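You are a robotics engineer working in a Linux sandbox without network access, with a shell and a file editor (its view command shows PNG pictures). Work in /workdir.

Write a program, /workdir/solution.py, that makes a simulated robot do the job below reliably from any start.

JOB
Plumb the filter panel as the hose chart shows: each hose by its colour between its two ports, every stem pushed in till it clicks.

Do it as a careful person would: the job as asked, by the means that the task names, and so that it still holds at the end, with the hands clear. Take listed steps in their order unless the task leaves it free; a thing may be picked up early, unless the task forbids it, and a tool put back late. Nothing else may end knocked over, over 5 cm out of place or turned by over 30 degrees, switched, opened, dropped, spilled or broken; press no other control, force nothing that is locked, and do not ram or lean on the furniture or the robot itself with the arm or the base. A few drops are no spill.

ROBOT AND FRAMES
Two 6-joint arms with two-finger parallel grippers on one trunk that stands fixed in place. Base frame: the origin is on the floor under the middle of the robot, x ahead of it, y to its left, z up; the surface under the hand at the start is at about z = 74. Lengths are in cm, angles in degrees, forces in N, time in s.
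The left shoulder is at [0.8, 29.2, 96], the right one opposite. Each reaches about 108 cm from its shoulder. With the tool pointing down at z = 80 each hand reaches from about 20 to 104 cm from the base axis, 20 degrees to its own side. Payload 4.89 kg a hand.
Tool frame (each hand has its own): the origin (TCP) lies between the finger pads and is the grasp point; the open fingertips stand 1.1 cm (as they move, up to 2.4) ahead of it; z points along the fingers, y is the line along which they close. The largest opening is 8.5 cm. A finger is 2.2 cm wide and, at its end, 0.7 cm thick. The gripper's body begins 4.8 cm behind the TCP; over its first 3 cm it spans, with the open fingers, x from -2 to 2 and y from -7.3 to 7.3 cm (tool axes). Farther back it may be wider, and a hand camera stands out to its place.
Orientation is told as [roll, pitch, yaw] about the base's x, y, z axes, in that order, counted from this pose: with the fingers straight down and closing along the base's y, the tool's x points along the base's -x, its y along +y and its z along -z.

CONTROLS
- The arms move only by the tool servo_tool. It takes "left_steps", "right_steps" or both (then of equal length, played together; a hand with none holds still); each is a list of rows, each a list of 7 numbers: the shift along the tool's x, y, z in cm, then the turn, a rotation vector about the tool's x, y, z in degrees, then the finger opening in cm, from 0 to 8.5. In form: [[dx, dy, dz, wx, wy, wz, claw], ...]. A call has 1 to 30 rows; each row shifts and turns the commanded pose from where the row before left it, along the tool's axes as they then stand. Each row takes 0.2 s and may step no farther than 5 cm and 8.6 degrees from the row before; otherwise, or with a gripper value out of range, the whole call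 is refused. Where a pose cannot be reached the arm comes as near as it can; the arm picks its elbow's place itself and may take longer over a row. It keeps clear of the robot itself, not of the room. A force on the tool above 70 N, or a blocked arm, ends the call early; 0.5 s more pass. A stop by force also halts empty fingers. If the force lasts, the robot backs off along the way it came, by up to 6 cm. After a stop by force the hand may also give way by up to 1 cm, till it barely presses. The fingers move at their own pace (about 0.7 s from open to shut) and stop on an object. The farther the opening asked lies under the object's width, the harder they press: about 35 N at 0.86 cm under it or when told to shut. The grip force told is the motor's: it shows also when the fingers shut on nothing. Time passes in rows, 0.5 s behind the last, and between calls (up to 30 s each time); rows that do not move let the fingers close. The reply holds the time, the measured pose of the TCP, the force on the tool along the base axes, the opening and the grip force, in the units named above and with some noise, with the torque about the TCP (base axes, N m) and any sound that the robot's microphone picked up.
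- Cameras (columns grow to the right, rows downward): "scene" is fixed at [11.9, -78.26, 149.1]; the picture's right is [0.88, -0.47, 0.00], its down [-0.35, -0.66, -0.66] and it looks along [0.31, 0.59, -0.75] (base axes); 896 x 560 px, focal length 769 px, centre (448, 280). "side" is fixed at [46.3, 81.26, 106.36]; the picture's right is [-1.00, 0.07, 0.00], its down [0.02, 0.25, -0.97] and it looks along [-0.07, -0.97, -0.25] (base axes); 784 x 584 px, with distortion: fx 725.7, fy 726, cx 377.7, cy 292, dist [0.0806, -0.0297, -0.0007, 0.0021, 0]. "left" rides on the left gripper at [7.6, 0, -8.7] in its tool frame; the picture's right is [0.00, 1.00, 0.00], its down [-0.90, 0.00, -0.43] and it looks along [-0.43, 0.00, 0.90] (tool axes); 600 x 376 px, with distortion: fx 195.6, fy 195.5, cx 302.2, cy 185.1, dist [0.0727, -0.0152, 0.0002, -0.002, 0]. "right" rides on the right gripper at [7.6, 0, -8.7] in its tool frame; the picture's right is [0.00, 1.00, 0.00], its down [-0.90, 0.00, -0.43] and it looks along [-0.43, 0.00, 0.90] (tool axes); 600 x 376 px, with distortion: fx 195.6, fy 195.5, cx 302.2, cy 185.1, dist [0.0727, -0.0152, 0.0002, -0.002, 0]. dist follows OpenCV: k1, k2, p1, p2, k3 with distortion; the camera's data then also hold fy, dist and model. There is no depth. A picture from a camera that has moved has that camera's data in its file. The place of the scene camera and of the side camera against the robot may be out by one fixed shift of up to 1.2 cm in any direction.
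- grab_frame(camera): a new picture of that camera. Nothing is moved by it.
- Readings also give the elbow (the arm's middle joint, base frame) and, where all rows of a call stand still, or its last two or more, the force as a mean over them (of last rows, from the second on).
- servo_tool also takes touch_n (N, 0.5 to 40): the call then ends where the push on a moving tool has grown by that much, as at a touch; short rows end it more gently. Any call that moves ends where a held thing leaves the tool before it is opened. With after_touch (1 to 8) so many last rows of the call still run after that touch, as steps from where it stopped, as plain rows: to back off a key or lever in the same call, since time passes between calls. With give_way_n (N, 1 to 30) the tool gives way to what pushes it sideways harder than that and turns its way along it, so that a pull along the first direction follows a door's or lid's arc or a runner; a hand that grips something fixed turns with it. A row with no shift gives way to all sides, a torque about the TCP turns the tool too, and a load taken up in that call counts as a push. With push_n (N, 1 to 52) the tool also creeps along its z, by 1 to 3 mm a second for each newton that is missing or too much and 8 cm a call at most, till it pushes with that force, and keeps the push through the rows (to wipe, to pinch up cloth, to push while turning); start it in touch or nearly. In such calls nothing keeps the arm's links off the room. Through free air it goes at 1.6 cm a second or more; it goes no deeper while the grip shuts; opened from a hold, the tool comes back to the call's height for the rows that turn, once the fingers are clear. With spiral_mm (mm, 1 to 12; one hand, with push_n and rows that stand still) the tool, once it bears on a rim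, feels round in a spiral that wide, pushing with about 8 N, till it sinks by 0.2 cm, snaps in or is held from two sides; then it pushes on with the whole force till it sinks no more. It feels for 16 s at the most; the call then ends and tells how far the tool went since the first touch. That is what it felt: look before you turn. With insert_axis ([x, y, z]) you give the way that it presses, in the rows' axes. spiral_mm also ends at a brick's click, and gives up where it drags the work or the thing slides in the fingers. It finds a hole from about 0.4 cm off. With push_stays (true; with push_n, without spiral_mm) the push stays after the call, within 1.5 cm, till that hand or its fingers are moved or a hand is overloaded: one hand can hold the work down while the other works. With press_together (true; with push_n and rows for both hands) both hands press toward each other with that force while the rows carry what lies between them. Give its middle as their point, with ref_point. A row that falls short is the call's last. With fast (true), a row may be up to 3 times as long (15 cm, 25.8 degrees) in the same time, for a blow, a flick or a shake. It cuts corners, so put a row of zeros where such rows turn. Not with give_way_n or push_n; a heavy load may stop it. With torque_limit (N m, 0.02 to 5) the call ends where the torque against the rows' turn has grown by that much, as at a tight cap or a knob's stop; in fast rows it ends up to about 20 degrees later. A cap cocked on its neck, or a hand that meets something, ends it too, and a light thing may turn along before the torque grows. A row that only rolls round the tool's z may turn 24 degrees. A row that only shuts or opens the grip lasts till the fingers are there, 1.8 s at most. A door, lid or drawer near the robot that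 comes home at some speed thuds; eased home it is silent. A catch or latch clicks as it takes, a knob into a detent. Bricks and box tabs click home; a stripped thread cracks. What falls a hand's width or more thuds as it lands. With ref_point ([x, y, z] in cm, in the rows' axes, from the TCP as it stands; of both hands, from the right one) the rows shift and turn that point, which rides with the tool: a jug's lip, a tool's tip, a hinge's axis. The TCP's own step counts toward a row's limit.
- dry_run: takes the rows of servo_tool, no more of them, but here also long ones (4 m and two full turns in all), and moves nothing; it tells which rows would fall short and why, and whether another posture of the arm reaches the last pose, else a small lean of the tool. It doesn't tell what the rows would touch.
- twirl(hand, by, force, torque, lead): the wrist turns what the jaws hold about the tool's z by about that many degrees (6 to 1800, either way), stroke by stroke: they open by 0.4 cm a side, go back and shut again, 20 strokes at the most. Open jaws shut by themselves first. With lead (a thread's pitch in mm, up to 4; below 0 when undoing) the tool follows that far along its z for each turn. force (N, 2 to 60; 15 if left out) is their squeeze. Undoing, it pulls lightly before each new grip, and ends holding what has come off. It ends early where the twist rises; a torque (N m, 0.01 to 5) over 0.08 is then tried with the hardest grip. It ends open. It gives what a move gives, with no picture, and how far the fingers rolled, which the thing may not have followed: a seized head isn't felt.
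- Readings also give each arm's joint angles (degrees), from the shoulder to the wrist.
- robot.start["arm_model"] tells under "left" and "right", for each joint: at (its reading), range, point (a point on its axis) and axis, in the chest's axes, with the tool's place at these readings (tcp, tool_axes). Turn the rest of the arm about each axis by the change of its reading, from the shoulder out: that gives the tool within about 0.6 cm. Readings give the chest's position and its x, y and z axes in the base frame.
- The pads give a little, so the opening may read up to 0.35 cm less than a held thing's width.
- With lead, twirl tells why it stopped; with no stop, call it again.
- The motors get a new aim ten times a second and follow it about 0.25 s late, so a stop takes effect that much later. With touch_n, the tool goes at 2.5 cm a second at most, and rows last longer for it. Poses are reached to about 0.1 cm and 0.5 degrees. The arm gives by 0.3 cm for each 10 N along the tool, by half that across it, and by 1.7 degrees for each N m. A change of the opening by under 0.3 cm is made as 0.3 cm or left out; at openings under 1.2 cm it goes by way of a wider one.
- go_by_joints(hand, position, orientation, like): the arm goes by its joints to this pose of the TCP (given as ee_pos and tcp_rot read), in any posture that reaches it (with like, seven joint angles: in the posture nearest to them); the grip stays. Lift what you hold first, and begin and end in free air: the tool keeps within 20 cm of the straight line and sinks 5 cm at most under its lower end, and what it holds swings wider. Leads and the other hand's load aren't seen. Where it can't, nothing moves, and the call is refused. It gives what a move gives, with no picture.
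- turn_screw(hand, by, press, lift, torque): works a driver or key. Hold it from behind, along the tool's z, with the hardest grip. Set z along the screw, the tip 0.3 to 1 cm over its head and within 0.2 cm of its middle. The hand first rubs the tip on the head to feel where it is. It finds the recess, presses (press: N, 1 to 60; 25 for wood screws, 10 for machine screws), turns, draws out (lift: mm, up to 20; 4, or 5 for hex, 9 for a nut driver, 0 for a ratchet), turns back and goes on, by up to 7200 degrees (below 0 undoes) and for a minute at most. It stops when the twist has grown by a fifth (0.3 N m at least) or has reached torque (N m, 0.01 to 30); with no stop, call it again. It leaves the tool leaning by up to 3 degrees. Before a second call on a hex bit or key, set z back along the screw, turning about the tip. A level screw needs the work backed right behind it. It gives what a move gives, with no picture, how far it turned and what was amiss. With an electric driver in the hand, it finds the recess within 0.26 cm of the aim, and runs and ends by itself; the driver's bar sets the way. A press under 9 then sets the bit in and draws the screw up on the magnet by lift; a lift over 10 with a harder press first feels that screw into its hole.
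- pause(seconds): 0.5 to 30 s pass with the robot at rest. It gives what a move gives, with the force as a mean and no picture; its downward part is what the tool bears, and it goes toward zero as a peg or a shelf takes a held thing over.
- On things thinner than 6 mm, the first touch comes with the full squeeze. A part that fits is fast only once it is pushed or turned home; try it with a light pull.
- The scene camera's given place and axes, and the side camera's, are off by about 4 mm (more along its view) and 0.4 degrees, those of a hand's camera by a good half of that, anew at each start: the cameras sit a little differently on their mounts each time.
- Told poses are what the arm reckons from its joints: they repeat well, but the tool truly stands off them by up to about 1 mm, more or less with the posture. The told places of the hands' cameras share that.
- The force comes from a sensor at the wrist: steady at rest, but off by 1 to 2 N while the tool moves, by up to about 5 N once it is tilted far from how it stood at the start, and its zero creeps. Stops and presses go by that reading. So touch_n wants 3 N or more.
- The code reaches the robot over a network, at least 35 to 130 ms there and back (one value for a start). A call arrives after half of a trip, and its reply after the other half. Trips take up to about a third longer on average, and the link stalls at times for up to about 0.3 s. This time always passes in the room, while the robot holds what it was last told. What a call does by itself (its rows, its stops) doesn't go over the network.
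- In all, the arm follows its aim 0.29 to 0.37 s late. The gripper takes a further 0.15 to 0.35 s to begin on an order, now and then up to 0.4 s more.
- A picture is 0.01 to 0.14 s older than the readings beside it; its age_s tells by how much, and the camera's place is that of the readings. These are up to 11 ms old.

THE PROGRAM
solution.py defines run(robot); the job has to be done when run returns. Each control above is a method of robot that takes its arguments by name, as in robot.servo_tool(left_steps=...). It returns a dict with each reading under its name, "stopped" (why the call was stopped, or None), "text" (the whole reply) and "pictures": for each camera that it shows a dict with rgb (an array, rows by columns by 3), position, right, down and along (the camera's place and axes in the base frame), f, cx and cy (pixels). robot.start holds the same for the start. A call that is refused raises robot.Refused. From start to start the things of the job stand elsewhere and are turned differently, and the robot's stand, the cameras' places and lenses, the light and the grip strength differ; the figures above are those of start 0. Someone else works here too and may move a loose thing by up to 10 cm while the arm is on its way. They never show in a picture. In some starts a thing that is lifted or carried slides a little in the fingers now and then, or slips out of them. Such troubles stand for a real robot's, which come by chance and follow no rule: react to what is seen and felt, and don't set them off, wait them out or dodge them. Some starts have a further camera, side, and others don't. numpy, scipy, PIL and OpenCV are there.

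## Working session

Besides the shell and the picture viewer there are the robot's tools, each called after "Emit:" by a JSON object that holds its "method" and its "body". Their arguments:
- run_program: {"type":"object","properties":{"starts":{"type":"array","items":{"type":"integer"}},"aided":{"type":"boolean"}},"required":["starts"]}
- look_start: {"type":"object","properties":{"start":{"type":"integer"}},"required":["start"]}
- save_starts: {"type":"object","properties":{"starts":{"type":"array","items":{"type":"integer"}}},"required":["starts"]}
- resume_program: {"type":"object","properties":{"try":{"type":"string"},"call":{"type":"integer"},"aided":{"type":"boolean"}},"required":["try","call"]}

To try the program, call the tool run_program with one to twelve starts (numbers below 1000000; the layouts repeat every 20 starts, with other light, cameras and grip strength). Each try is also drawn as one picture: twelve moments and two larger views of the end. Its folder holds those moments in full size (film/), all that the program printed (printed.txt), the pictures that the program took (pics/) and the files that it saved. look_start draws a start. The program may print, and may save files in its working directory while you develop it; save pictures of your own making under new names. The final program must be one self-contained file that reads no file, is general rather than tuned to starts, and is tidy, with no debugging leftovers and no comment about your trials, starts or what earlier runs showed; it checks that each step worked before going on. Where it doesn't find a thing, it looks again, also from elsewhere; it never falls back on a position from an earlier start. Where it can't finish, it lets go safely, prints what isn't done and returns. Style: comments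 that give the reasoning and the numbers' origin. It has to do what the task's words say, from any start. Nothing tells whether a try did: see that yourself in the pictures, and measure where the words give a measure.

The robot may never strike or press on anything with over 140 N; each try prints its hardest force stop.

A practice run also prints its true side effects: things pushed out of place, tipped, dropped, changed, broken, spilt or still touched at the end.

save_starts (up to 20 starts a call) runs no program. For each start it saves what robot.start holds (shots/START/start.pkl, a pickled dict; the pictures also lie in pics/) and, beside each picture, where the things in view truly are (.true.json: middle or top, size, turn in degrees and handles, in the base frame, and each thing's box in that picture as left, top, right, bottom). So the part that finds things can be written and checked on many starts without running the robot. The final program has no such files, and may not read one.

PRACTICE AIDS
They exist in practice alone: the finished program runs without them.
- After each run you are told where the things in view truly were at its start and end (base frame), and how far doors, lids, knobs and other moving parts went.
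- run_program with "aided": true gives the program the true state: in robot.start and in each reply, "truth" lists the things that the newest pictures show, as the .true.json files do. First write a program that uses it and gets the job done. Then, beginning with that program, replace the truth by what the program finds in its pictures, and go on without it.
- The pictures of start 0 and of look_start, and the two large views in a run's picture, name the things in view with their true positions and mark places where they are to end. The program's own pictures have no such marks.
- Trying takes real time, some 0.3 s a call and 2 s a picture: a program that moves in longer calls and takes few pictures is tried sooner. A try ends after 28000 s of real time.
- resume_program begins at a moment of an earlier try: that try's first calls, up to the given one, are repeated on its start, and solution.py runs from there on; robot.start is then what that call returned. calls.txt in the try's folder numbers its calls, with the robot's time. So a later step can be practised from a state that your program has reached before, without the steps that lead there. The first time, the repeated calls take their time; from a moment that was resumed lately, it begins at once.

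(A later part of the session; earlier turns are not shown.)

```bash
cd /workdir && ls && wc -l src/*.py && cat src/z_main.py
```

```text
__pycache__
build.sh
dev
pics
runs
shots
solution.py
src
start0
v
  128 src/a_head.py
   78 src/b_view.py
  135 src/c_arm.py
  109 src/d_panel.py
   64 src/e_chart.py
  139 src/f_room.py
  126 src/g_plugs.py
  123 src/h_hoses.py
  257 src/i_plans.py
  445 src/z_main.py
 1604 total


# ------------------------------------------------------------------------------------------------------------ the job
class Plumber:
    def __init__(self, robot):
        self.arms = [Arm(robot, 'left'), Arm(robot, 'right')]
        self.room = Room(self.arms)
        self.working = None
        self.put_back = None            # how to get rid of what the hand holds, should the step fail
        self.may_have_dropped = False
        self.links = []

    @property
    def panel(self):
        return self.room.panel

    # ---- getting about
    def go(self, arm, pose, load=NO_LOAD):
        """Move through free air to the pose; False if there is no way there."""
        path = self.room.route(arm, pose, load)
        if path is None or not arm.gets_through(path):
            return False
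        self.arrive(arm, pose, arm.follow(path))
        return True

    def move(self, arm, *poses, **options):
        self.arrive(arm, poses[-1], arm.move(*poses, **options))

    def arrive(self, arm, pose, stopped):
        if stopped or np.linalg.norm(arm.pose[:3] - pose[:3]) > 1.5:
            raise Trouble(f'the {arm.name} arm did not get through: {stopped or "it fell short"}')

    def take(self, arm, *poses, radius=BODY_RADIUS):
        """Bring the open fingers round a plug and shut them. A touch on the way stops the hand before it shoves anything."""
        arm.move(*poses, step=0.5, touch_n=6)
        if np.linalg.norm(arm.pose[:3] - poses[-1][:3]) > 0.6:
            raise Trouble('the fingers met something on their way')
        arm.grip(0.)
        self.check_hold(arm, radius)

    def check_hold(self, arm, radius=BODY_RADIUS):
        width = float(arm.read('grip_width'))
        if abs(width - 2 * radius) > 0.28:
            raise Trouble(f'the fingers are {width:.1f} cm apart instead of {2 * radius:.1f}')

    def park(self, arm):
        if np.linalg.norm(arm.pose - arm.rest) > 3 and not self.go(arm, arm.rest):
            raise Trouble(f'the {arm.name} arm has no way back')

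    def use(self, arm):
        """Only one arm works at a time."""
        if arm is not self.working:
            self.park(self.arms[arm is self.arms[0]])
            self.working = arm

    def look_round(self, arm, choices):
        """One view for each list of poses, from the first of them that the arm can get to."""
        self.use(arm)
        return [arm.look() for poses in choices
                if any(self.go(arm, pose) for pose, room in zip(poses, self.room.clearance(arm, poses)) if room > 1.2)]

    # ---- panel and chart
    def find_panel(self, arm):
        """Look down on the table, first where the panel last was, until it is in plain view."""
        spots = [self.panel.origin[:2]] * bool(self.panel) + [(54, 0), (66, 0), (48, 12), (48, -12), (72, 12), (72, -12)]
        height = self.panel.origin[2] if self.panel else NOMINAL_TABLE + PORT_HEIGHT
        for spot in spots:
            for view in self.look_round(arm, [[camera_pose(np.r_[spot, height], distance, pitch, 0) for distance in (34, 39) for pitch in (8, -5)]]):
                panel, score = search_panel(view, height)
                print('   found', round(score, 2), panel.place.round(2))
                if score > 0.45:
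                    if self.panel is None or np.abs(panel.place - self.panel.place).max() > 0.7:    # else the finer place stays
                        self.room.panel = panel
                    return view
        raise Trouble('the panel was not found')

    def calibrate(self, arm):
        """See the ports from three sides, which tells the panel's place from the error in the camera's mount."""
        pictures = []
        for distance in (24, 30):
            choices = [[camera_pose(self.panel.to_base([0, y * arm.side + yaw / 25, 0]), distance, pitch, self.panel.yaw + yaw)
                        for y in (0, 5, 10, 15) for pitch in ((25, 5, -15) if yaw else (5, -15))] for yaw in (-90, 0, 90)[::arm.side]]
            pictures += [view.picture for view in self.look_round(arm, choices)]
            panel, mount, sightings, error = fit_panel(pictures, self.panel, np.zeros(6), PORTS, True)
            if sightings >= 18 and error < 0.6:
                self.room.panel, arm.mount = panel, mount
                return
        raise Trouble(f'the {arm.name} camera does not see the ports clearly')

    def follow_panel(self, arm, views):
        """The panel stands loose, so its place is checked on the empty ports in every fitting picture."""
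        empty = [port for port in PORTS if not any(port in link.seated for link in self.links)]
        panel, _, sightings, error = fit_panel([view.picture for view in views], self.panel, arm.mount, empty)
        print('   panel', sightings, round(error, 2), (panel.place - self.panel.place).round(2))
        if sightings:
            self.room.panel = panel

    def study_chart(self, arm):
        views = []
        for y, distances in ((3, (40, 46, 52, 58)), (14, (40, 46, 52)), (-8, (40, 46, 52)), (3, (50, 56))):
            views += self.look_round(arm, [[camera_pose(self.panel.to_base([31, y, 7]), distance, pitch, self.panel.yaw)
                                            for distance in distances for pitch in (-52, -45)]])
            place, score = search_chart(views[-1:], self.panel) if views else (None, 0)
            if score > 0.5:
                self.room.chart = place
                lines = read_chart(views, place)
                if 2 * len(lines) == len(PORTS):
                    # From left to right, so that the hand always has the still empty part of the panel to lean over.
                    # A hose that spans another one's port comes after it.
                    lines.sort(key=lambda line: [-min(PORTS[port][1] for port in line[1:]), max(PORTS[port][1] for port in line[1:])])
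                    self.links = [Link(*line) for line in lines]
                    return
        raise Trouble('the chart could not be read')

    # ---- loose hoses
    def survey(self, side):
        """The views of the table on one side of the panel (1 left, -1 right, 0 the middle), and the hoses that lie there."""
        arm = self.arms[side < 0] if side else self.working
        if side:
            choices = [[camera_pose(self.panel.to_base([x - back, side * y, -PORT_HEIGHT]), distance, pitch, self.panel.yaw + 90 * side)
                        for back in (0, 5, 10, 15) for distance in (26, 31, 37) for pitch in (8, 23, -7)]
                       for x, y in ((-14, 20), (-14, 30), (-14, 40), (12, 40), (12, 30), (12, 20))]
            middle, heights = 29 * side, (0.7, 1.6)
        else:
            choices = [[camera_pose(self.panel.to_base([x, y * arm.side, -4]), distance, pitch, self.panel.yaw + yaw)
                        for distance in (30, 35, 40) for yaw in (90 * arm.side, 0) for pitch in (8, -7)]
                       for x, y in ((-10, 14), (-10, 0), (-10, -14), (6, -14), (6, 0), (6, 14))]
            middle, heights = 0, np.arange(0.7, 8, 0.9)
        views = self.look_round(arm, choices)
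        if len(views) < 2:
            return views, []
        places = np.vstack([level_grid([0, middle, z - PORT_HEIGHT], (36, 28), 0.3).reshape(-1, 3) for z in heights])
        places = self.panel.to_base(places[(side == 0) | (np.abs(places[:, :2]) > [8.5, 15]).any(1)])
        above = replace(self.room, standing={}).distance(places)        # a plug rests on something, or on a hose that does
        return views, search_hoses(views, places[(above > 0.4) & (above < 1.7)], self.panel.table)

    def find_hoses(self, link):
        """Views and hoses of a part of the table that has a hose for the link. The side of its ports is looked at first,
        unless a hose may have fallen on the panel."""
        side = 1 if max(PORTS[port][1] for port in link.ports) >= 0 else -1
        for part in (0, side, -side) if self.may_have_dropped else (side, 0, -side):
            views, hoses = self.survey(part)
            print(' survey', part, [(hose.colour, len(hose.plugs), round(float(hose.burden(hoses).max()), 1)) for hose in hoses])
            if any(hose.colour == link.colour for hose in hoses):
                return views, hoses
            self.may_have_dropped &= part != 0
        raise Trouble('no hose of that colour is to be seen')

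    def look_closer(self, arm, plug, views):
        """A lying plug's pose after a last look from just above it."""
        view = arm.look(PALM_ROW)
        plug = fit_plug([view, *views], plug, 0.15, 4)
        if fit_plug([view], plug, 0.03, 1).score < 0.4:
            raise Trouble('the hose is no longer where it was')
        flat = Plug(plug.colour, [*plug.middle[:2], self.panel.table + BODY_RADIUS], plug.axis * [1, 1, 0])
        flat = fit_plug([view, *views], flat, np.array([0.1, 0.1, 0]), np.array([0, 0, 2]))
        on_table = flat.score > plug.score - 0.05 or max(plug.tip[2], plug.root[2]) < flat.middle[2] + 0.4
        return flat if on_table else plug

    def pick(self, arm, grasp, opening, views, hoses):
        self.use(arm)
        arm.grip(opening)
        pose = grasp.pose
        if not self.go(arm, shifted(pose, 5 * UP)):
            raise Trouble('there is no way to the hose')
        if grasp.radius == BODY_RADIUS:
            plug = self.look_closer(arm, grasp.plug, views)
            pose = grasp.hold.pose(plug.tip, plug.axis, UP)
            print('   pick', plug.middle.round(2), plug.axis.round(2))
        self.put_back = lambda: self.lay_down(arm, grasp, hoses)
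        self.take(arm, shifted(pose, 2 * UP), pose, radius=grasp.radius)

    def lay_down(self, arm, grasp, hoses):
        for pose in plan_laying(self.room, arm, grasp, hoses):
            if self.go(arm, shifted(pose, 6 * UP), grasp.load()):
                print('   lay', self.panel.to_panel(pose[:3]).round(1), pose[3:].round())
                self.check_hold(arm, grasp.radius)
                arm.move(pose, step=0.6, touch_n=8)
                arm.grip(2 * grasp.radius + 1)
                self.put_back = None
                return self.move(arm, shifted(arm.pose, 6 * UP))
        raise Trouble('there is no place for the hose')

    def shift_hose(self, link, views, hoses):
        """Lift a hose out of a heap, or from where it lies badly, and lay it on a free spot."""
        link.shifts += 1
        link.failures += link.shifts > 4
        arm, grasp, opening, upending = plan_shift(self.room, self.arms, link, hoses)
        print(' shift', arm.name, grasp.hose.colour, grasp.plug.middle.round(1), grasp.radius, grasp.hold.slant, opening, len(upending))
        self.pick(arm, grasp, opening, views, hoses)
        self.move(arm, *upending, shifted([grasp.pose, *upending][-1], 9 * UP), step=1.2)
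        self.check_hold(arm, grasp.radius)
        self.lay_down(arm, grasp, hoses)

    # ---- plugs into ports
    def press(self, arm, hold, mouth, idle):
        """Push the plug home; True if it clicked, which it does at about 20 N.

        Each step aims at a force straight down, because the arm gives sideways under load and that would jam the stem.
        idle is the force that the sensor told before the plug touched."""
        clicks, aim = arm.sounds.count('snap'), arm.pose[:3]
        for push in (16, 23, 28, 33, 36):
            aim += arm.lean(push * UP - (arm.read('ft_force') - idle))
            print('    lean', (point_of(arm.pose, hold.tip) - mouth).round(2), (arm.read('ft_force') - idle).round(), arm.read('grip_width'))
            if arm.sounds.count('snap') > clicks or point_of(arm.pose, hold.tip)[2] < mouth[2] - STEM_LENGTH - 0.8:
                break
        arm.move(shifted(arm.pose, arm.pose[:3] - aim))         # takes the aim back to where the tool is
        print('   push', (point_of(arm.pose, hold.tip) - mouth).round(2), 'snap' * (arm.sounds.count('snap') > clicks))
        return arm.sounds.count('snap') > clicks

    def seat(self, arm, hold, link, port, yaw):
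        """Push the held plug into the port below it until it clicks, and let go."""
        self.check_hold(arm)
        view = arm.look()
        self.follow_panel(arm, [view])
        mouth, planned = self.panel.port(port), hold
        print('   bore', view.shows(mouth), find_bore(view, mouth, 0.5) is not None)
        slants = [planned.slant + pivot for pivot in (0, 7, -7)]
        while slants:
            # The plug may have slid in the fingers. A touch on the port's rim tells by how much.
            hold = hold.corrected(hold.tip, slants.pop(0))
            rim = mouth + 0.6 * heading(yaw + 90)
            self.move(arm, hold.upright(rim + 0.9 * UP, yaw), pivot=hold.tip, step=1.5)
            touched = arm.move(hold.upright(rim - UP, yaw), step=0.12, touch_n=5)
            self.check_hold(arm)
            slide = point_of(arm.pose, hold.tip)[2] - mouth[2]
            print('   rim', np.round([slide, hold.slant], 2), arm.read('ft_force').round())
            if not touched:
                break
            hold = hold.corrected(hold.tip + slide * hold.axis, hold.slant)
            self.move(arm, hold.upright(rim + 0.5 * UP, yaw), hold.upright(mouth + 0.4 * UP, yaw))
            idle = arm.read('ft_force')
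            arm.servo(np.zeros((3, 6)), push_n=12, spiral_mm=6, insert_axis=hold.axis.tolist(), ref_point=hold.tip.tolist())
            print('   feel', (point_of(arm.pose, hold.tip) - mouth).round(2), (arm.reading['stopped'] or '')[28:60])
            offset = point_of(arm.pose, hold.tip) - mouth
            if not (0.25 < -offset[2] < CATCH + 0.3 and np.linalg.norm(offset[:2]) < 0.9):
                break                   # the tip is still on the rim, or has slipped off it
            hold = hold.corrected(hold.tip - offset * [1, 1, 0] @ tool_axes(arm.pose[3:]), hold.slant)
            if -offset[2] > CATCH - 0.15:
                return self.push_home(arm, hold, link, port, yaw, idle)
            # A stem that leans by more than about 5 degrees jams half way. It can only have pivoted between the pads,
            # 3 cm above its tip, so the tip's place tells which slant to try next.
            likely = planned.slant + np.degrees((hold.tip - planned.tip) @ planned.side / 3)
            slants.sort(key=lambda slant: abs(slant - likely))
            self.move(arm, shifted(arm.pose, UP * (mouth + UP - point_of(arm.pose, hold.tip))), step=0.6)
        raise Trouble(f'the plug does not go into {port}')

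    def push_home(self, arm, hold, link, port, yaw, idle):
        """Click a plug in that stands on the port's catch, and let go. If it is held askew, the port holds it for a
        fresh grip."""
        mouth = self.panel.port(port)
        if not self.press(arm, hold, mouth, idle):
            arm.grip(OPEN)
            hold = Hold(hold.slant, DEEP_HOLD.depth, DEEP_HOLD.free)
            self.take(arm, hold.upright(mouth - CATCH * UP, yaw))
            if not self.press(arm, hold, mouth, idle):
                raise Trouble(f'the plug does not click into {port}')
        link.seated.append(port)
        self.put_back = None
        self.let_go(arm, hold)

    def let_go(self, arm, hold):
        arm.grip(OPEN)
        arm.move(*way_off(arm.pose, hold))

    def first_end(self, link):
        views, hoses = self.find_hoses(link)
        # A hose under another one would take it along. Shifting does not go on for ever, though.
        free = [hose for hose in hoses if hose.colour == link.colour and len(hose.plugs) == 2
                and (hose.burden(hoses).max() < 0.35 or link.shifts >= 4)]
        options = []
        for hold in (Hold(), Hold(45), Hold(57)):
            ways = plan_first_end(self.room, self.arms, link, hold) if free else []
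            for hose in free:
                for plug, hang in zip(hose.plugs, np.sign(hose.turning) * np.array([1, -1])):
                    grasp = Grasp(hose, plug, hold)
                    for arm in self.arms:
                        extra, opening = grasp.cost(self.room, arm, hoses)
                        options += [(cost + extra + link.whim(), arm, grasp, opening, port, yaw, hang)
                                    for cost, *way, port, yaw in ways if way == [arm, hang] and extra < np.inf]
            if options:
                break
        else:
            return self.shift_hose(link, views, hoses)
        cost, arm, grasp, opening, port, yaw, hang = min(options, key=lambda option: option[0])
        print(' first', len(hoses), round(cost), arm.name, grasp.plug.middle.round(1), opening, port, round(yaw), hang, hold.slant)
        self.pick(arm, grasp, opening, views, hoses)
        self.move(arm, shifted(arm.pose, 9 * UP), step=2.5)
        self.check_hold(arm)
        if not self.go(arm, hold.upright(self.panel.port(port) + 6 * UP, yaw), hold.load(hang)):
            raise Trouble(f'there is no way to {port}')
        link.out = heading(yaw + 90 * hang)
        self.seat(arm, hold, link, port, yaw)

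    def second_end(self, link):
        first, hold = link.seated[0], DEEP_HOLD
        port, anchor = link.other(first), self.panel.port(first)
        seated = np.array([self.panel.port(name) for other in self.links for name in other.seated])
        guess = hanging_plug(link.colour, anchor, link.out)
        arm = min(self.arms, key=lambda arm: plan_second_end(self.room, arm, link, guess, first)[0] + 4 * (arm is not self.working))
        self.use(arm)
        arm.grip(OPEN)
        views, rating = [], 0
        for pose in plan_views(self.room, arm, link, first, guess.root, 5):
            views += self.look_round(arm, [[pose]])
            if len(views) >= 2:
                plug, rating = search_hanging(views, guess, anchor, seated, self.panel.table)
                print(' hanging', arm.name, len(views), round(rating, 2), plug.middle.round(2))
                if rating > 0.6 - 0.05 * len(views):
                    break
        if rating < 0.15:
            raise Trouble('the hanging plug is not to be seen')
        link.out = unit((plug.middle - anchor) * [1, 1, 0])
        self.note_hoses()
        self.follow_panel(arm, views)
        cost, grasp, carry = plan_second_end(self.room, arm, link, plug, first)
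        if cost == np.inf:
            raise Trouble('the hanging plug cannot be reached')
        print(' second', round(cost), grasp[3:].round(), carry[-1][5])
        if not self.go(arm, before_grasp(grasp, 6)):
            raise Trouble('there is no way to the hanging plug')
        plug = search_hanging(views + [arm.look(PALM_ROW)], guess, anchor, seated, self.panel.table)[0]
        print(' final', plug.middle.round(2), plug.axis.round(2))
        grasp = hold.pose(plug.tip, plug.axis, tool_axes(grasp[3:]) @ hold.side)
        self.take(arm, before_grasp(grasp, 4), grasp)
        carry.insert(0, shifted(grasp, 1.5 * UP + 0.5 * link.out))
        self.put_back = lambda: arm.move(*carry[np.argmin([np.linalg.norm(pose[:3] - arm.pose[:3]) for pose in carry])::-1], grasp,
                                         pivot=hold.tip, touch_n=10)
        self.move(arm, *carry, pivot=hold.tip, step=2.5)
        self.seat(arm, hold, link, port, carry[-1][5])

    def note_hoses(self):
        """Tell the room how the hoses stand on the panel."""
        self.room.standing = {}
        for link in self.links:
            if mouths := [self.panel.port(port) for port in link.seated]:
                self.room.standing[link] = self.panel.to_panel(arch(*mouths) if mouths[1:] else hanging_line(mouths[0], link.out))

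    # ---- checking and mending
    def recover(self):
        """Put back what the hand holds, and get the hand into free air."""
        arm, put_back, self.put_back = self.working, self.put_back, None
        if put_back and arm.opening == 0:
            if arm.grip(0.) > 0.3:
                arm.move(shifted(arm.pose, 4 * UP), step=1.5)
                with suppress(Trouble):
                    put_back()
            else:
                self.may_have_dropped = True
        arm.grip(OPEN)
        arm.move(shifted(arm.pose, 3 * UP - 3 * tool_axes(arm.pose[3:])[:, 2]), step=2)

    def review(self):
        """Look where the panel is and what its ports have in them, and push home a plug that stands loose."""
        arm = self.working
        above = self.find_panel(arm)
        views = self.look_round(arm, [[camera_pose(self.panel.to_base([0, y, 0]), distance, pitch, self.panel.yaw + yaw + more)
                                       for distance in (28, 33, 38) for pitch in (-35, -22) for more in (0, -np.sign(yaw) * 15)]
                                      for y, yaw in ((-10, 60), (-8, 10), (8, -10), (10, -60))[::-arm.side]])
        self.follow_panel(arm, [above, *views])
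        for link in [link for link in self.links if link.seated or link.failures]:
            for port in link.ports:
                rise = plug_rise(views, link.colour, self.panel.port(port))
                print('   review', port, port in link.seated, rise)
                if (rise is not None and rise < 0.15) if port in link.seated else rise is None:
                    continue
                closer = self.look_round(self.working, [[pose] for pose in plan_views(self.room, self.working, link, port, self.panel.port(port) + 2.6 * UP, 3)])
                rise = plug_rise(closer if len(closer) > 1 else closer + views, link.colour, self.panel.port(port))
                print('   closer', port, len(closer), rise)
                if port in link.seated and (rise is None or rise > 0.3):
                    link.seated.remove(port)
                if port not in link.seated and rise is not None:
                    self.push_again(link, port, rise)
        self.note_hoses()

    def push_again(self, link, port, rise):
        """Take a plug that stands in its port, and push it home."""
        mouth, hold, yaws = self.panel.port(port), DEEP_HOLD, np.arange(-180., 180, 15)
        room = self.room.including(link, [mouth - 5 * UP])
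        costs = np.array([seat_costs(room, arm, hold, port, yaws) + link.whim(len(yaws)) for arm in self.arms])
        which, best = np.unravel_index(costs.argmin(), costs.shape)
        arm, pose = self.arms[which], hold.upright(mouth + (rise - STEM_LENGTH) * UP, yaws[best])
        self.use(arm)
        arm.grip(OPEN)
        near, far = way_off(pose, hold)
        if not self.go(arm, far):
            raise Trouble(f'there is no way to the plug in {port}')
        idle = arm.read('ft_force')
        self.take(arm, near, pose)
        if self.press(arm, hold, mouth, idle) or rise < 0.3:        # one that is already home does not click again
            link.seated.append(port)
        self.let_go(arm, hold)

    def prepare(self):
        left, right = self.arms
        self.find_panel(right)
        self.calibrate(right)
        self.study_chart(right)
        self.calibrate(left)

    def work(self):
        """One step after the other. The panel is reviewed after any trouble, and at the end. A link that keeps failing
        waits for the others, and is given up in the end."""
        sure = True
        for _ in range(60):
            link = min([link for link in self.links if len(link.seated) < 2 and link.failures < 8],
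                       key=lambda link: link.failures // 4, default=None)
            if link is None and sure:
                return
            pops = sum(arm.sounds.count('pop') for arm in self.arms)
            print(' ##', link, sure, round(self.working.reading['t']))
            try:
                if not sure:
                    self.review()
                elif link.seated:
                    self.second_end(link)
                else:
                    self.first_end(link)
                sure = (not sure or any(len(link.seated) < 2 for link in self.links)) and pops == sum(arm.sounds.count('pop') for arm in self.arms)
            except Trouble as trouble:
                print(f'{link or "last check"}: {trouble}')
                if link:
                    link.failures += 1
                self.recover()
                sure = not sure         # a review that fails is not repeated at once
            self.note_hoses()

    def finish(self):
        """Take both hands away, and tell what is not done."""
        for arm in self.arms:
            with suppress(Trouble):
                self.park(arm)
        for link in self.links:
            if len(link.seated) < 2:
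                print(f'Not done: {link}')


def run(robot):
    plumber = Plumber(robot)
    try:
        plumber.prepare()
        plumber.work()
    except Trouble as trouble:
        print(f'The job is not finished: {trouble}')
    plumber.finish()
```

```bash
cd /workdir && cat src/a_head.py src/b_view.py src/c_arm.py src/d_panel.py
```

```text
"""Plumb the filter panel as its hose chart shows.

Each hose is a springy U with a plug at both ends. One plug is taken off the table and clicked into its port. The
other one then hangs beside it; it is found by the hand camera, taken, and clicked into the second port.
Lengths are in cm, angles in degrees, forces in N, all in the robot's base frame unless a comment says otherwise.
"""
from contextlib import suppress
from dataclasses import dataclass, field, replace
from itertools import combinations, product

import cv2
import numpy as np
from scipy.optimize import least_squares
from scipy.sparse.csgraph import dijkstra
from scipy.spatial import cKDTree
from scipy.spatial.transform import Rotation

# ---------------------------------------------------------------------------------------------------- the equipment
# Panel frame: origin between the pump's ports at the height of the port tops, x toward the chart, y to the left.
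# The sizes of the panel and the hoses are measured in calibrated hand-camera pictures.
PORTS = {'FEED': (-5.6, 18), 'SEDIMENT IN': (5.6, 12), 'SEDIMENT OUT': (-5.6, 12), 'CARBON IN': (5.6, 6),
         'CARBON OUT': (-5.6, 6), 'PUMP IN': (5.6, 0), 'PUMP OUT': (-5.6, 0), 'MEMBRANE IN': (5.6, -6),
         'PURE': (0, -6), 'WASTE': (-5.6, -6), 'METER IN': (5.6, -12), 'METER OUT': (-5.6, -12),
         'TANK': (5.6, -18), 'DRAIN': (-5.6, -18)}
PORT_GRID = np.array([(x, y, 0) for x, y in PORTS.values()], float)
PORT_HEIGHT = 7.2                       # port tops above the table
POST_RADIUS = 1.25                      # of the post round each port
CARTRIDGES = [(12, -3.9, 2.1), (6, -3.9, 2.1), (0, -3.9, 2.3), (-6, -3.9, 2.1), (-12, -4.6, 1.4)]       # y, z, radius
PLATE = (10.5, 21.6, 1.0)               # half depth, half width and thickness of the base plate
STOCK_CORNER = (24, -70, -9), (60, -33, 4.5)    # room for the carton behind, from the panel's origin along the base's axes
NOMINAL_TABLE = 74.0                    # from the robot's description; the panel's measured height replaces it

BODY_RADIUS, BODY_LENGTH = 0.7, 2.6     # a plug's coloured body
STEM_RADIUS, STEM_LENGTH = 0.32, 1.6    # its white stem, which goes into the port up to the body
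PLUG_LENGTH = BODY_LENGTH + STEM_LENGTH
CATCH = 1.05                            # so far it slides in freely; the rest takes a push
TUBE_RADIUS, TUBE_LENGTH = 0.3, 28.8
COLOURS = ('red', 'yellow', 'blue', 'black')

UP = np.array([0., 0., 1.])


class Trouble(Exception):
    """A step did not work out; the text says how."""


# ---------------------------------------------------------------------------------------------------------- geometry
FINGERS_DOWN = np.diag([-1., 1., -1.])


def unit(v):
    v = np.asarray(v, float)
    return v / np.maximum(np.linalg.norm(v, axis=-1, keepdims=True), 1e-12)


def heading(degrees):
    """The level unit vector (or vectors) with this azimuth."""
    a = np.radians(degrees)
    return np.stack([np.cos(a), np.sin(a), np.zeros_like(a)], -1)


def azimuth(v):
    v = np.asarray(v)
    return np.degrees(np.arctan2(v[..., 1], v[..., 0]))


def wrapped(degrees):
    return (np.asarray(degrees) + 180) % 360 - 180


def angle_between(a, b):
    return np.degrees(np.arccos(np.clip(np.sum(unit(a) * unit(b), -1), -1, 1)))


def about_z(degrees):
    return Rotation.from_euler('z', degrees, degrees=True).as_matrix()


def tool_axes(angles):
    """Roll, pitch and yaw as the robot tells them -> matrix whose columns are the tool's axes."""
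    return Rotation.from_euler('xyz', angles, degrees=True).as_matrix() @ FINGERS_DOWN


def tool_angles(axes):
    return Rotation.from_matrix(axes @ FINGERS_DOWN).as_euler('xyz', degrees=True)


def pose_with(point, at, angles):
    """The pose (x, y, z, roll, pitch, yaw) in which this point of the tool frame lies at the given place."""
    return np.r_[at - tool_axes(angles) @ point, angles]


def point_of(pose, point):
    return pose[:3] + np.asarray(point) @ tool_axes(pose[3:]).T


def shifted(pose, by):
    return pose + np.r_[by, 0, 0, 0]


def segment_distance(points, a, b):
    along = np.clip((points - a) @ (b - a) / np.sum((b - a) ** 2), 0, 1)
    return np.linalg.norm(points - a - along[..., None] * (b - a), axis=-1)


def box_distance(points, low, high):
    gap = np.maximum(np.asarray(low) - points, points - np.asarray(high))
    return np.linalg.norm(np.maximum(gap, 0), axis=-1) + np.minimum(gap.max(-1), 0)


def first_in_cell(coordinates, count):
    """Marks the first few rows that fall into each unit cell."""
    cells = np.round(coordinates) @ 257. ** np.arange(coordinates.shape[1])
    order = np.argsort(cells, kind='stable')
    marks = np.zeros(len(cells), bool)
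    marks[order] = np.arange(len(cells)) - np.searchsorted(cells[order], cells[order]) < count
    return marks


def climb(score, spreads, rounds):
    """The offsets that maximise score(offsets, round), by cross-entropy search from zero with the given spreads."""
    random = np.random.default_rng(0)
    mean, spread = np.zeros(len(spreads)), np.diag(np.square(spreads))
    for number in range(rounds):
        guesses = random.multivariate_normal(mean, spread, 220)
        best = guesses[np.argsort(score(guesses, number))[-30:]]
        mean, spread = best.mean(0), 0.25 * spread + np.cov(best.T)
    return mean

# ----------------------------------------------------------------------------------------------------------- cameras
CAMERA = np.array([7.6, 0., -8.7])      # the hand camera's place in the tool frame
FINGER_ROW = 210                        # the fingers never reach above this row of its picture
PALM_ROW = 335                          # between them it sees down to this one


class View:
    """One picture with its camera. mount corrects the told place: a shift and a turn in the camera's own axes."""

    def __init__(self, picture, mount, last_row=FINGER_ROW):
        self.picture, self.rgb, self.last_row = picture, picture['rgb'], last_row
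        u, _, vt = np.linalg.svd(np.array([picture['right'], picture['down'], picture['along']], float))
        self.centre = np.array(picture['position'], float) + mount[:3] @ u @ vt
        self.axes = Rotation.from_rotvec(mount[3:]).as_matrix() @ u @ vt
        self.focal = np.array([picture['f'], picture.get('fy', picture['f'])], float)
        self.middle = np.array([picture['cx'], picture['cy']], float)
        self.distortion = np.array(picture.get('dist', np.zeros(5)), float)
        self.maps = {}

    def tint(self, colour):
        """How strongly each pixel shows the colour, scaled so that a hose or stem stands about 1 above the table.

        The hues are differences of channels over the brightest one, which neither shade nor exposure changes much."""
        if colour not in self.maps:
            r, g, b = self.rgb.astype(np.float32).transpose(2, 0, 1)
            top = np.maximum(np.maximum(r, g), b) + 25
            self.maps[colour] = {
                'red': lambda: np.clip((r - g - np.abs(g - b)) / top / 0.5, 0, 1.2),
                'yellow': lambda: np.clip((np.minimum(r, g) - b - np.abs(r - g) / 2) / top / 0.35, 0.1, 1.3),
                'blue': lambda: np.clip((b - r) / top / 0.6, -0.25, 1.2),
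                'black': lambda: -np.log(top) / 0.75,
                'white': lambda: np.log(np.minimum(np.minimum(r, g), b) + 25) / 0.7}[colour]()
        return self.maps[colour]

    def streaks(self, colour):
        """The tint above that of the surroundings, for things up to about 3 cm wide."""
        if ('streaks', colour) not in self.maps:
            tint = cv2.GaussianBlur(self.tint(colour), (0, 0), 0.7)
            self.maps['streaks', colour] = cv2.morphologyEx(tint, cv2.MORPH_TOPHAT, np.ones((19, 19)))
        return self.maps['streaks', colour]

    def shows(self, points):
        """Whether the points lie in the picture, above the fingers."""
        column, row = np.moveaxis(self.pixel(points), -1, 0)
        return (column > 5) & (column < self.rgb.shape[1] - 6) & (row > 5) & (row < self.last_row)

    def pixel(self, points):
        """Column and row of each point. What lies far outside the view is held at the picture's outskirts."""
        q = (np.asarray(points, float) - self.centre) @ self.axes.T
        depth = np.maximum(q[..., 2], 1e-3)
        x, y = np.clip(q[..., 0] / depth, -1.8, 1.8), np.clip(q[..., 1] / depth, -1.2, 1.2)
        k1, k2, p1, p2, k3 = self.distortion
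        r2 = x * x + y * y
        gain = 1 + r2 * (k1 + r2 * (k2 + r2 * k3))
        return np.stack([x * gain + 2 * p1 * x * y + p2 * (r2 + 2 * x * x),
                         y * gain + 2 * p2 * x * y + p1 * (r2 + 2 * y * y)], -1) * self.focal + self.middle

    def sample(self, image, points):
        """The image's values where the points appear."""
        pixels = self.pixel(points).astype(np.float32)
        flat = np.pad(pixels.reshape(-1, 2), ((0, -pixels[..., 0].size % 1024), (0, 0))).reshape(-1, 1024, 2)
        values = cv2.remap(image, flat, None, cv2.INTER_LINEAR, borderMode=cv2.BORDER_REPLICATE)
        return values.reshape(-1, *image.shape[2:])[:pixels[..., 0].size].reshape(pixels.shape[:-1] + image.shape[2:])


def level_grid(middle, half, step):
    """Points on the level plane through middle; the first index runs along x, the second along y."""
    x, y = (np.arange(-round(h / step), round(h / step) + 1) * step for h in half)
    return np.stack(np.broadcast_arrays(x[:, None], y[None, :], 0.), -1) + middle


def camera_pose(target, distance, pitch, yaw):
    """The hand pose that shows the target from this distance, 18 degrees above the picture's middle.

    That is the middle of the part of the picture that the fingers leave free."""
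    return pose_with(CAMERA + distance * np.array([-0.13, 0., 0.99]), target, [0., pitch, yaw])



# -------------------------------------------------------------------------------------------------------------- arms
GIVE = np.array([0.025, 0.025, 0.042])  # cm per N along the tool's axes, measured while pushing a plug


class Arm:
    """One arm with its gripper and camera. A pose is x, y, z, roll, pitch, yaw of the tool."""

    def __init__(self, robot, name):
        self.robot, self.name = robot, name
        self.side = 1 if name == 'left' else -1
        self.rest = np.array([42, 58 * self.side, 112, 0, 0, 0.])   # out of the other arm's way and out of its pictures
        self.mount = np.zeros(6)
        self.reading = robot.start
        self.opening = min(8.5, float(self.read('grip_width')))
        self.sounds = ''
        model, chest = robot.start['arm_model'][name], np.array(robot.start['chest axes'], float)
        used = [i for i, axis in enumerate(model['axis']) if np.any(axis)]
        self.joint_axes = unit(np.array(model['axis'])[used] @ chest)
        self.joint_points = np.array(model['point'])[used] @ chest + robot.start['chest position']
        self.model_joints = np.array(model['at'])[used]
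        self.model_pose = self.pose
        # The joints stop about 5 degrees inside their ranges. The hand would meet the shoulder if the upper arm leant
        # back further, and the arm keeps its posture only if elbow and wrist stay clear of their straight positions.
        self.limits = np.array(model['range'], float)[used] + [7, -7]
        self.limits[1:3, 0], self.limits[4] = (-40, 20), (16, 164)
        tcp, _, points, _ = self.forward(self.inverse(self.rest)[0])
        base, shoulder, elbow, wrist = points[0, :4]
        self.resting_links = [(shoulder, elbow + shoulder - base), (elbow, wrist), (wrist, tcp[0])]

    def read(self, what):
        return np.array(self.reading[f'{self.name}_{what}'], float)

    @property
    def pose(self):
        return np.r_[self.read('ee_pos'), self.read('tcp_rot')]

    # ---- kinematics
    def forward(self, joints):
        """For each row of joint angles: TCP, tool axes, and a point on each joint's axis with that axis."""
        turn, shift = np.tile(np.eye(3), (len(joints), 1, 1)), np.zeros((len(joints), 3))
        points, axes = [], []
        for point, axis, angle in zip(self.joint_points, self.joint_axes, np.radians(joints - self.model_joints).T):
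            points.append(turn @ point + shift)
            axes.append(turn @ axis)
            step = Rotation.from_rotvec(axes[-1] * angle[:, None]).as_matrix()
            turn, shift = step @ turn, np.einsum('nij,nj->ni', step, shift - points[-1]) + points[-1]
        return (turn @ self.model_pose[:3] + shift, turn @ tool_axes(self.model_pose[3:]),
                np.stack(points, 1), np.stack(axes, 1))

    def inverse(self, poses):
        """Joint angles for each pose in the arm's usual posture, and whether they were found (damped Newton)."""
        poses = np.atleast_2d(poses)
        goal_axes = tool_axes(poses[:, 3:])
        joints = np.tile(self.model_joints, (len(poses), 1))
        base = self.joint_points[0]
        swing = wrapped(azimuth(poses[:, :3] - 24 * goal_axes[:, :, 2] - base) - azimuth(self.model_pose[:3] - base))
        joints[:, 0] -= self.side * swing
        joints[:, 5] += self.side * (poses[:, 5] - self.model_pose[5] - swing)
        for _ in range(14):
            tcp, axes, points, lines = self.forward(joints)
            error = np.c_[poses[:, :3] - tcp, 30 * Rotation.from_matrix(goal_axes @ axes.transpose(0, 2, 1)).as_rotvec()]
            if np.abs(error).max() < 0.02:
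                break
            jacobian = np.concatenate([np.cross(lines, tcp[:, None] - points), 30 * lines], 2)
            step = np.linalg.solve(jacobian @ jacobian.transpose(0, 2, 1) + np.eye(6), jacobian @ error[..., None])
            joints += np.degrees(step[..., 0] / np.maximum(1, np.abs(step).max(1) / 0.4))
        joints[:, 5] = wrapped(joints[:, 5])
        return joints, np.abs(error).max(1) < 0.1

    # ---- motion
    def servo(self, rows, **options):
        try:
            self.reading = self.robot.servo_tool(**self.steps(rows), **options)
        except self.robot.Refused as refusal:
            raise Trouble(f'the robot refused a move: {refusal}')
        self.sounds += f" {self.reading.get('heard') or ''}"
        return self.reading['stopped']

    def steps(self, rows):
        return {f'{self.name}_steps': [[float(value) for value in row] + [float(self.opening)] for row in rows]}

    def rows(self, path):
        """The rows that lead from the present pose through a path of poses."""
        poses = np.vstack([self.pose, path])
        axes = tool_axes(poses[:, 3:])
        shifts = np.einsum('nji,nj->ni', axes[:-1], np.diff(poses[:, :3], axis=0))
        return np.c_[shifts, Rotation.from_matrix(axes[:-1].transpose(0, 2, 1) @ axes[1:]).as_rotvec(degrees=True)]

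    def gets_through(self, path):
        """Whether the robot's own check, which knows its body, passes a path."""
        rows = self.rows(path[np.unique(np.linspace(0, len(path) - 1, 30).round().astype(int))])
        try:
            return 'fall short' not in self.robot.dry_run(**self.steps(rows))['text']
        except self.robot.Refused:
            return False

    def follow(self, path, **options):
        """Play a path of poses, one for each row. Returns why the robot stopped early, or None."""
        for first in range(0, len(path), 30):
            rows = self.rows(path[first:first + 30])
            rows[:, :3] /= np.maximum(1, np.linalg.norm(rows[:, :3], axis=1, keepdims=True) / 4.95)     # the limits of a row
            rows[:, 3:] /= np.maximum(1, np.linalg.norm(rows[:, 3:], axis=1, keepdims=True) / 8.55)
            if stopped := self.servo(rows, **options):
                return stopped
        return None

    def move(self, *poses, pivot=np.zeros(3), step=2., **options):
        """Go through the poses, with the pivot (a point of the tool frame) on straight lines."""
        path = []
        for a, b in zip([self.pose, *poses], poses):
            turn = wrapped(b[3:] - a[3:])
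            swept = np.linalg.norm(turn) + 0.5 * abs(turn[0])
            start, end = point_of(a, pivot), point_of(b, pivot)
            length = np.linalg.norm(end - start) + np.radians(swept) * np.linalg.norm(pivot)
            count = int(np.ceil(max(length / step, swept / 7.5, 1)))
            angles = np.linspace(a[3:], a[3:] + turn, count + 1)[1:]
            path.append(np.c_[np.linspace(start, end, count + 1)[1:] - tool_axes(angles) @ pivot, angles])
        return self.follow(np.vstack(path), **options)

    def lean(self, force):
        """Shift the aim by as much as the arm gives under this force (base axes) on the tool. Returns that shift."""
        axes = tool_axes(self.pose[3:])
        self.servo([np.r_[-GIVE * (force @ axes), 0, 0, 0]])
        return axes @ (-GIVE * (force @ axes))

    def grip(self, opening):
        """Set the fingers and return the width that they come to."""
        self.opening = opening
        self.servo([np.zeros(6)])
        return float(self.read('grip_width'))

    def look(self, last_row=FINGER_ROW):
        return View(self.robot.grab_frame(camera=self.name)['pictures'][self.name], self.mount, last_row)

# --------------------------------------------------------------------------------------------------------- the panel
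class Panel:
    """The panel's place (x, y, z of its frame's origin, and yaw)."""

    def __init__(self, place):
        self.place = np.array(place, float)
        self.origin, self.yaw, self.axes = self.place[:3], self.place[3], about_z(self.place[3])
        self.table = self.origin[2] - PORT_HEIGHT

    def to_base(self, points):
        return np.asarray(points, float) @ self.axes.T + self.origin

    def to_panel(self, points):
        return (np.asarray(points, float) - self.origin) @ self.axes

    def port(self, name):
        return self.to_base([*PORTS[name], 0])


def bore_contrast(grey, step):
    """How much darker (log ratio) each spot of a top view is than the darkest part of a ring round it.

    An empty port is a dark bore of 0.33 cm radius in a flat top of 0.7 cm radius."""
    level = cv2.GaussianBlur(np.log(grey + 12), (0, 0), 0.12 / step)
    ring = [cv2.warpAffine(level, np.float32([[1, 0, x], [0, 1, y]]), level.shape[::-1], borderMode=cv2.BORDER_REPLICATE)
            for x, y, _ in heading(np.arange(0., 360, 45)) * 0.68 / step]
    return np.min(ring, 0) - level


def search_panel(view, height):
    """The place where the panel fits a picture from above best, and how well (about 1 in plain view).

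    Its landmarks stay in sight when hoses are on it: the edge of the white plate, and the black and the blue cartridge."""
    half_depth, half_width, thickness = PLATE
    edge = np.array([(x, side * half_width, 0, side) for x in np.linspace(-9, 9, 8) for side in (-1, 1)]
                    + [(side * half_depth, y, side, 0) for y in (-20, -16, -9, 0, 9, 16, 20) for side in (-1, 1)])
    tops = {y: [(x, y, z + radius) for x in (-4, -1.2, 1.2, 4)] for y, z, radius in CARTRIDGES}

    def fit(places, gap):
        def tint(colour, spots):
            x, y, z = np.transpose(spots)[..., None]
            yaws = places[:, 3:]
            return view.sample(view.tint(colour), places[:, None, :3] + x * heading(yaws) + y * heading(yaws + 90) + z * UP)

        inside, outside = (tint('white', np.c_[edge[:, :2] + k * edge[:, 2:], np.full(len(edge), thickness - PORT_HEIGHT)]) for k in (-gap, gap))
        marks = [np.minimum(inside - outside, 1).mean(1), np.minimum(tint('black', tops[6]) - tint('black', tops[12]), 1).mean(1),
                 np.minimum(tint('blue', tops[-6]) - tint('blue', tops[6]), 1).mean(1)]
        return 0.7 * marks[0] + 0.3 * np.min(marks, 0)

    def refined(guess):
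        return guess + climb(lambda offsets, number: fit(guess + offsets, max(1 - number / 10, 0.25)), [0.7, 0.7, 0, 2], 12)

    middles = level_grid([58, 0, height], (36, 30), 1.2).reshape(-1, 3)
    guesses = [np.c_[middles, np.full(len(middles), yaw)] for yaw in np.arange(-40., 41, 4)]
    guesses = np.array([places[fit(places, 1.2).argmax()] for places in guesses])
    places = np.array([refined(guess) for guess in guesses[np.argsort(-fit(guesses, 1.2))[:6]]])
    scores = fit(places, 0.5)
    return Panel(places[scores.argmax()]), scores.max()


def find_bore(view, expected, reach):
    """The pixel of a port's bore within reach of the expected point, or None. Views flatter than 37 degrees and
    the rows that the fingers may cover are not used."""
    if not view.shows(expected) or unit(view.centre - expected)[2] < 0.6:
        return None
    step = 0.05
    grid = level_grid(expected, (reach + 1, reach + 1), step)
    grey = view.sample(view.rgb.mean(2, dtype=np.float32), grid)
    contrast = bore_contrast(grey, step) * (np.linalg.norm(grid - expected, axis=-1) < reach)
    darkest = np.unravel_index(contrast.argmax(), contrast.shape)
    if contrast[darkest] < 0.15:
        return None
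    middle = grid[darkest]
    for _ in range(3):
        radius = np.linalg.norm(grid - middle, axis=-1)
        rim = np.percentile(grey[(radius > 0.5) & (radius < 0.7)], 20)
        weight = np.clip(0.7 * rim + 0.3 * grey[darkest] - grey, 0, None) * (radius < 0.55)
        if not weight.any():
            return None
        middle = np.tensordot(weight, grid, 2) / weight.sum()
    return view.pixel(middle)


def fit_panel(pictures, panel, mount, names, free_mount=False):
    """Fit the panel's place, and if asked the camera's mount, to the bores of the named ports in one hand's pictures.

    Returns panel, mount, the number of sightings that agree and their rms error in pixels."""
    grid = np.array([(*PORTS[name], 0) for name in names]).reshape(-1, 3)
    # Spreads: the told mounting errors; the panel may slide and turn, but it stands on the table.
    spread = np.r_[np.repeat([0.25, np.radians(0.25)], 3) * (1 if free_mount else 1e-3), 1, 1, 0.03 if free_mount else 1e-3, 1]
    x = expected = np.r_[mount, panel.place]
    for reach in (1.0, 0.6, 0.4):
        ports = Panel(x[6:]).to_base(grid)
        seen = [[(i, pixel) for i, port in enumerate(ports) if (pixel := find_bore(View(p, x[:6]), port, reach)) is not None]
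                for p in pictures]
        seen = [(p, [i for i, _ in s], np.array([pixel for _, pixel in s])) for p, s in zip(pictures, seen) if s]
        if not seen:
            return panel, mount, 0, np.inf

        def errors(x):
            ports = Panel(x[6:]).to_base(grid)
            return np.concatenate([View(p, x[:6]).pixel(ports[indices]) - pixels for p, indices, pixels in seen])

        x = least_squares(lambda x: np.r_[errors(x).ravel() / 0.4, (x - expected) / spread], x, loss='soft_l1', x_scale=spread).x
    error = np.linalg.norm(errors(x), axis=1)
    good = error < 1.5
    return Panel(x[6:]), x[:6], int(good.sum()), float(np.sqrt(np.sum(error[good] ** 2) / max(good.sum(), 1)))
```

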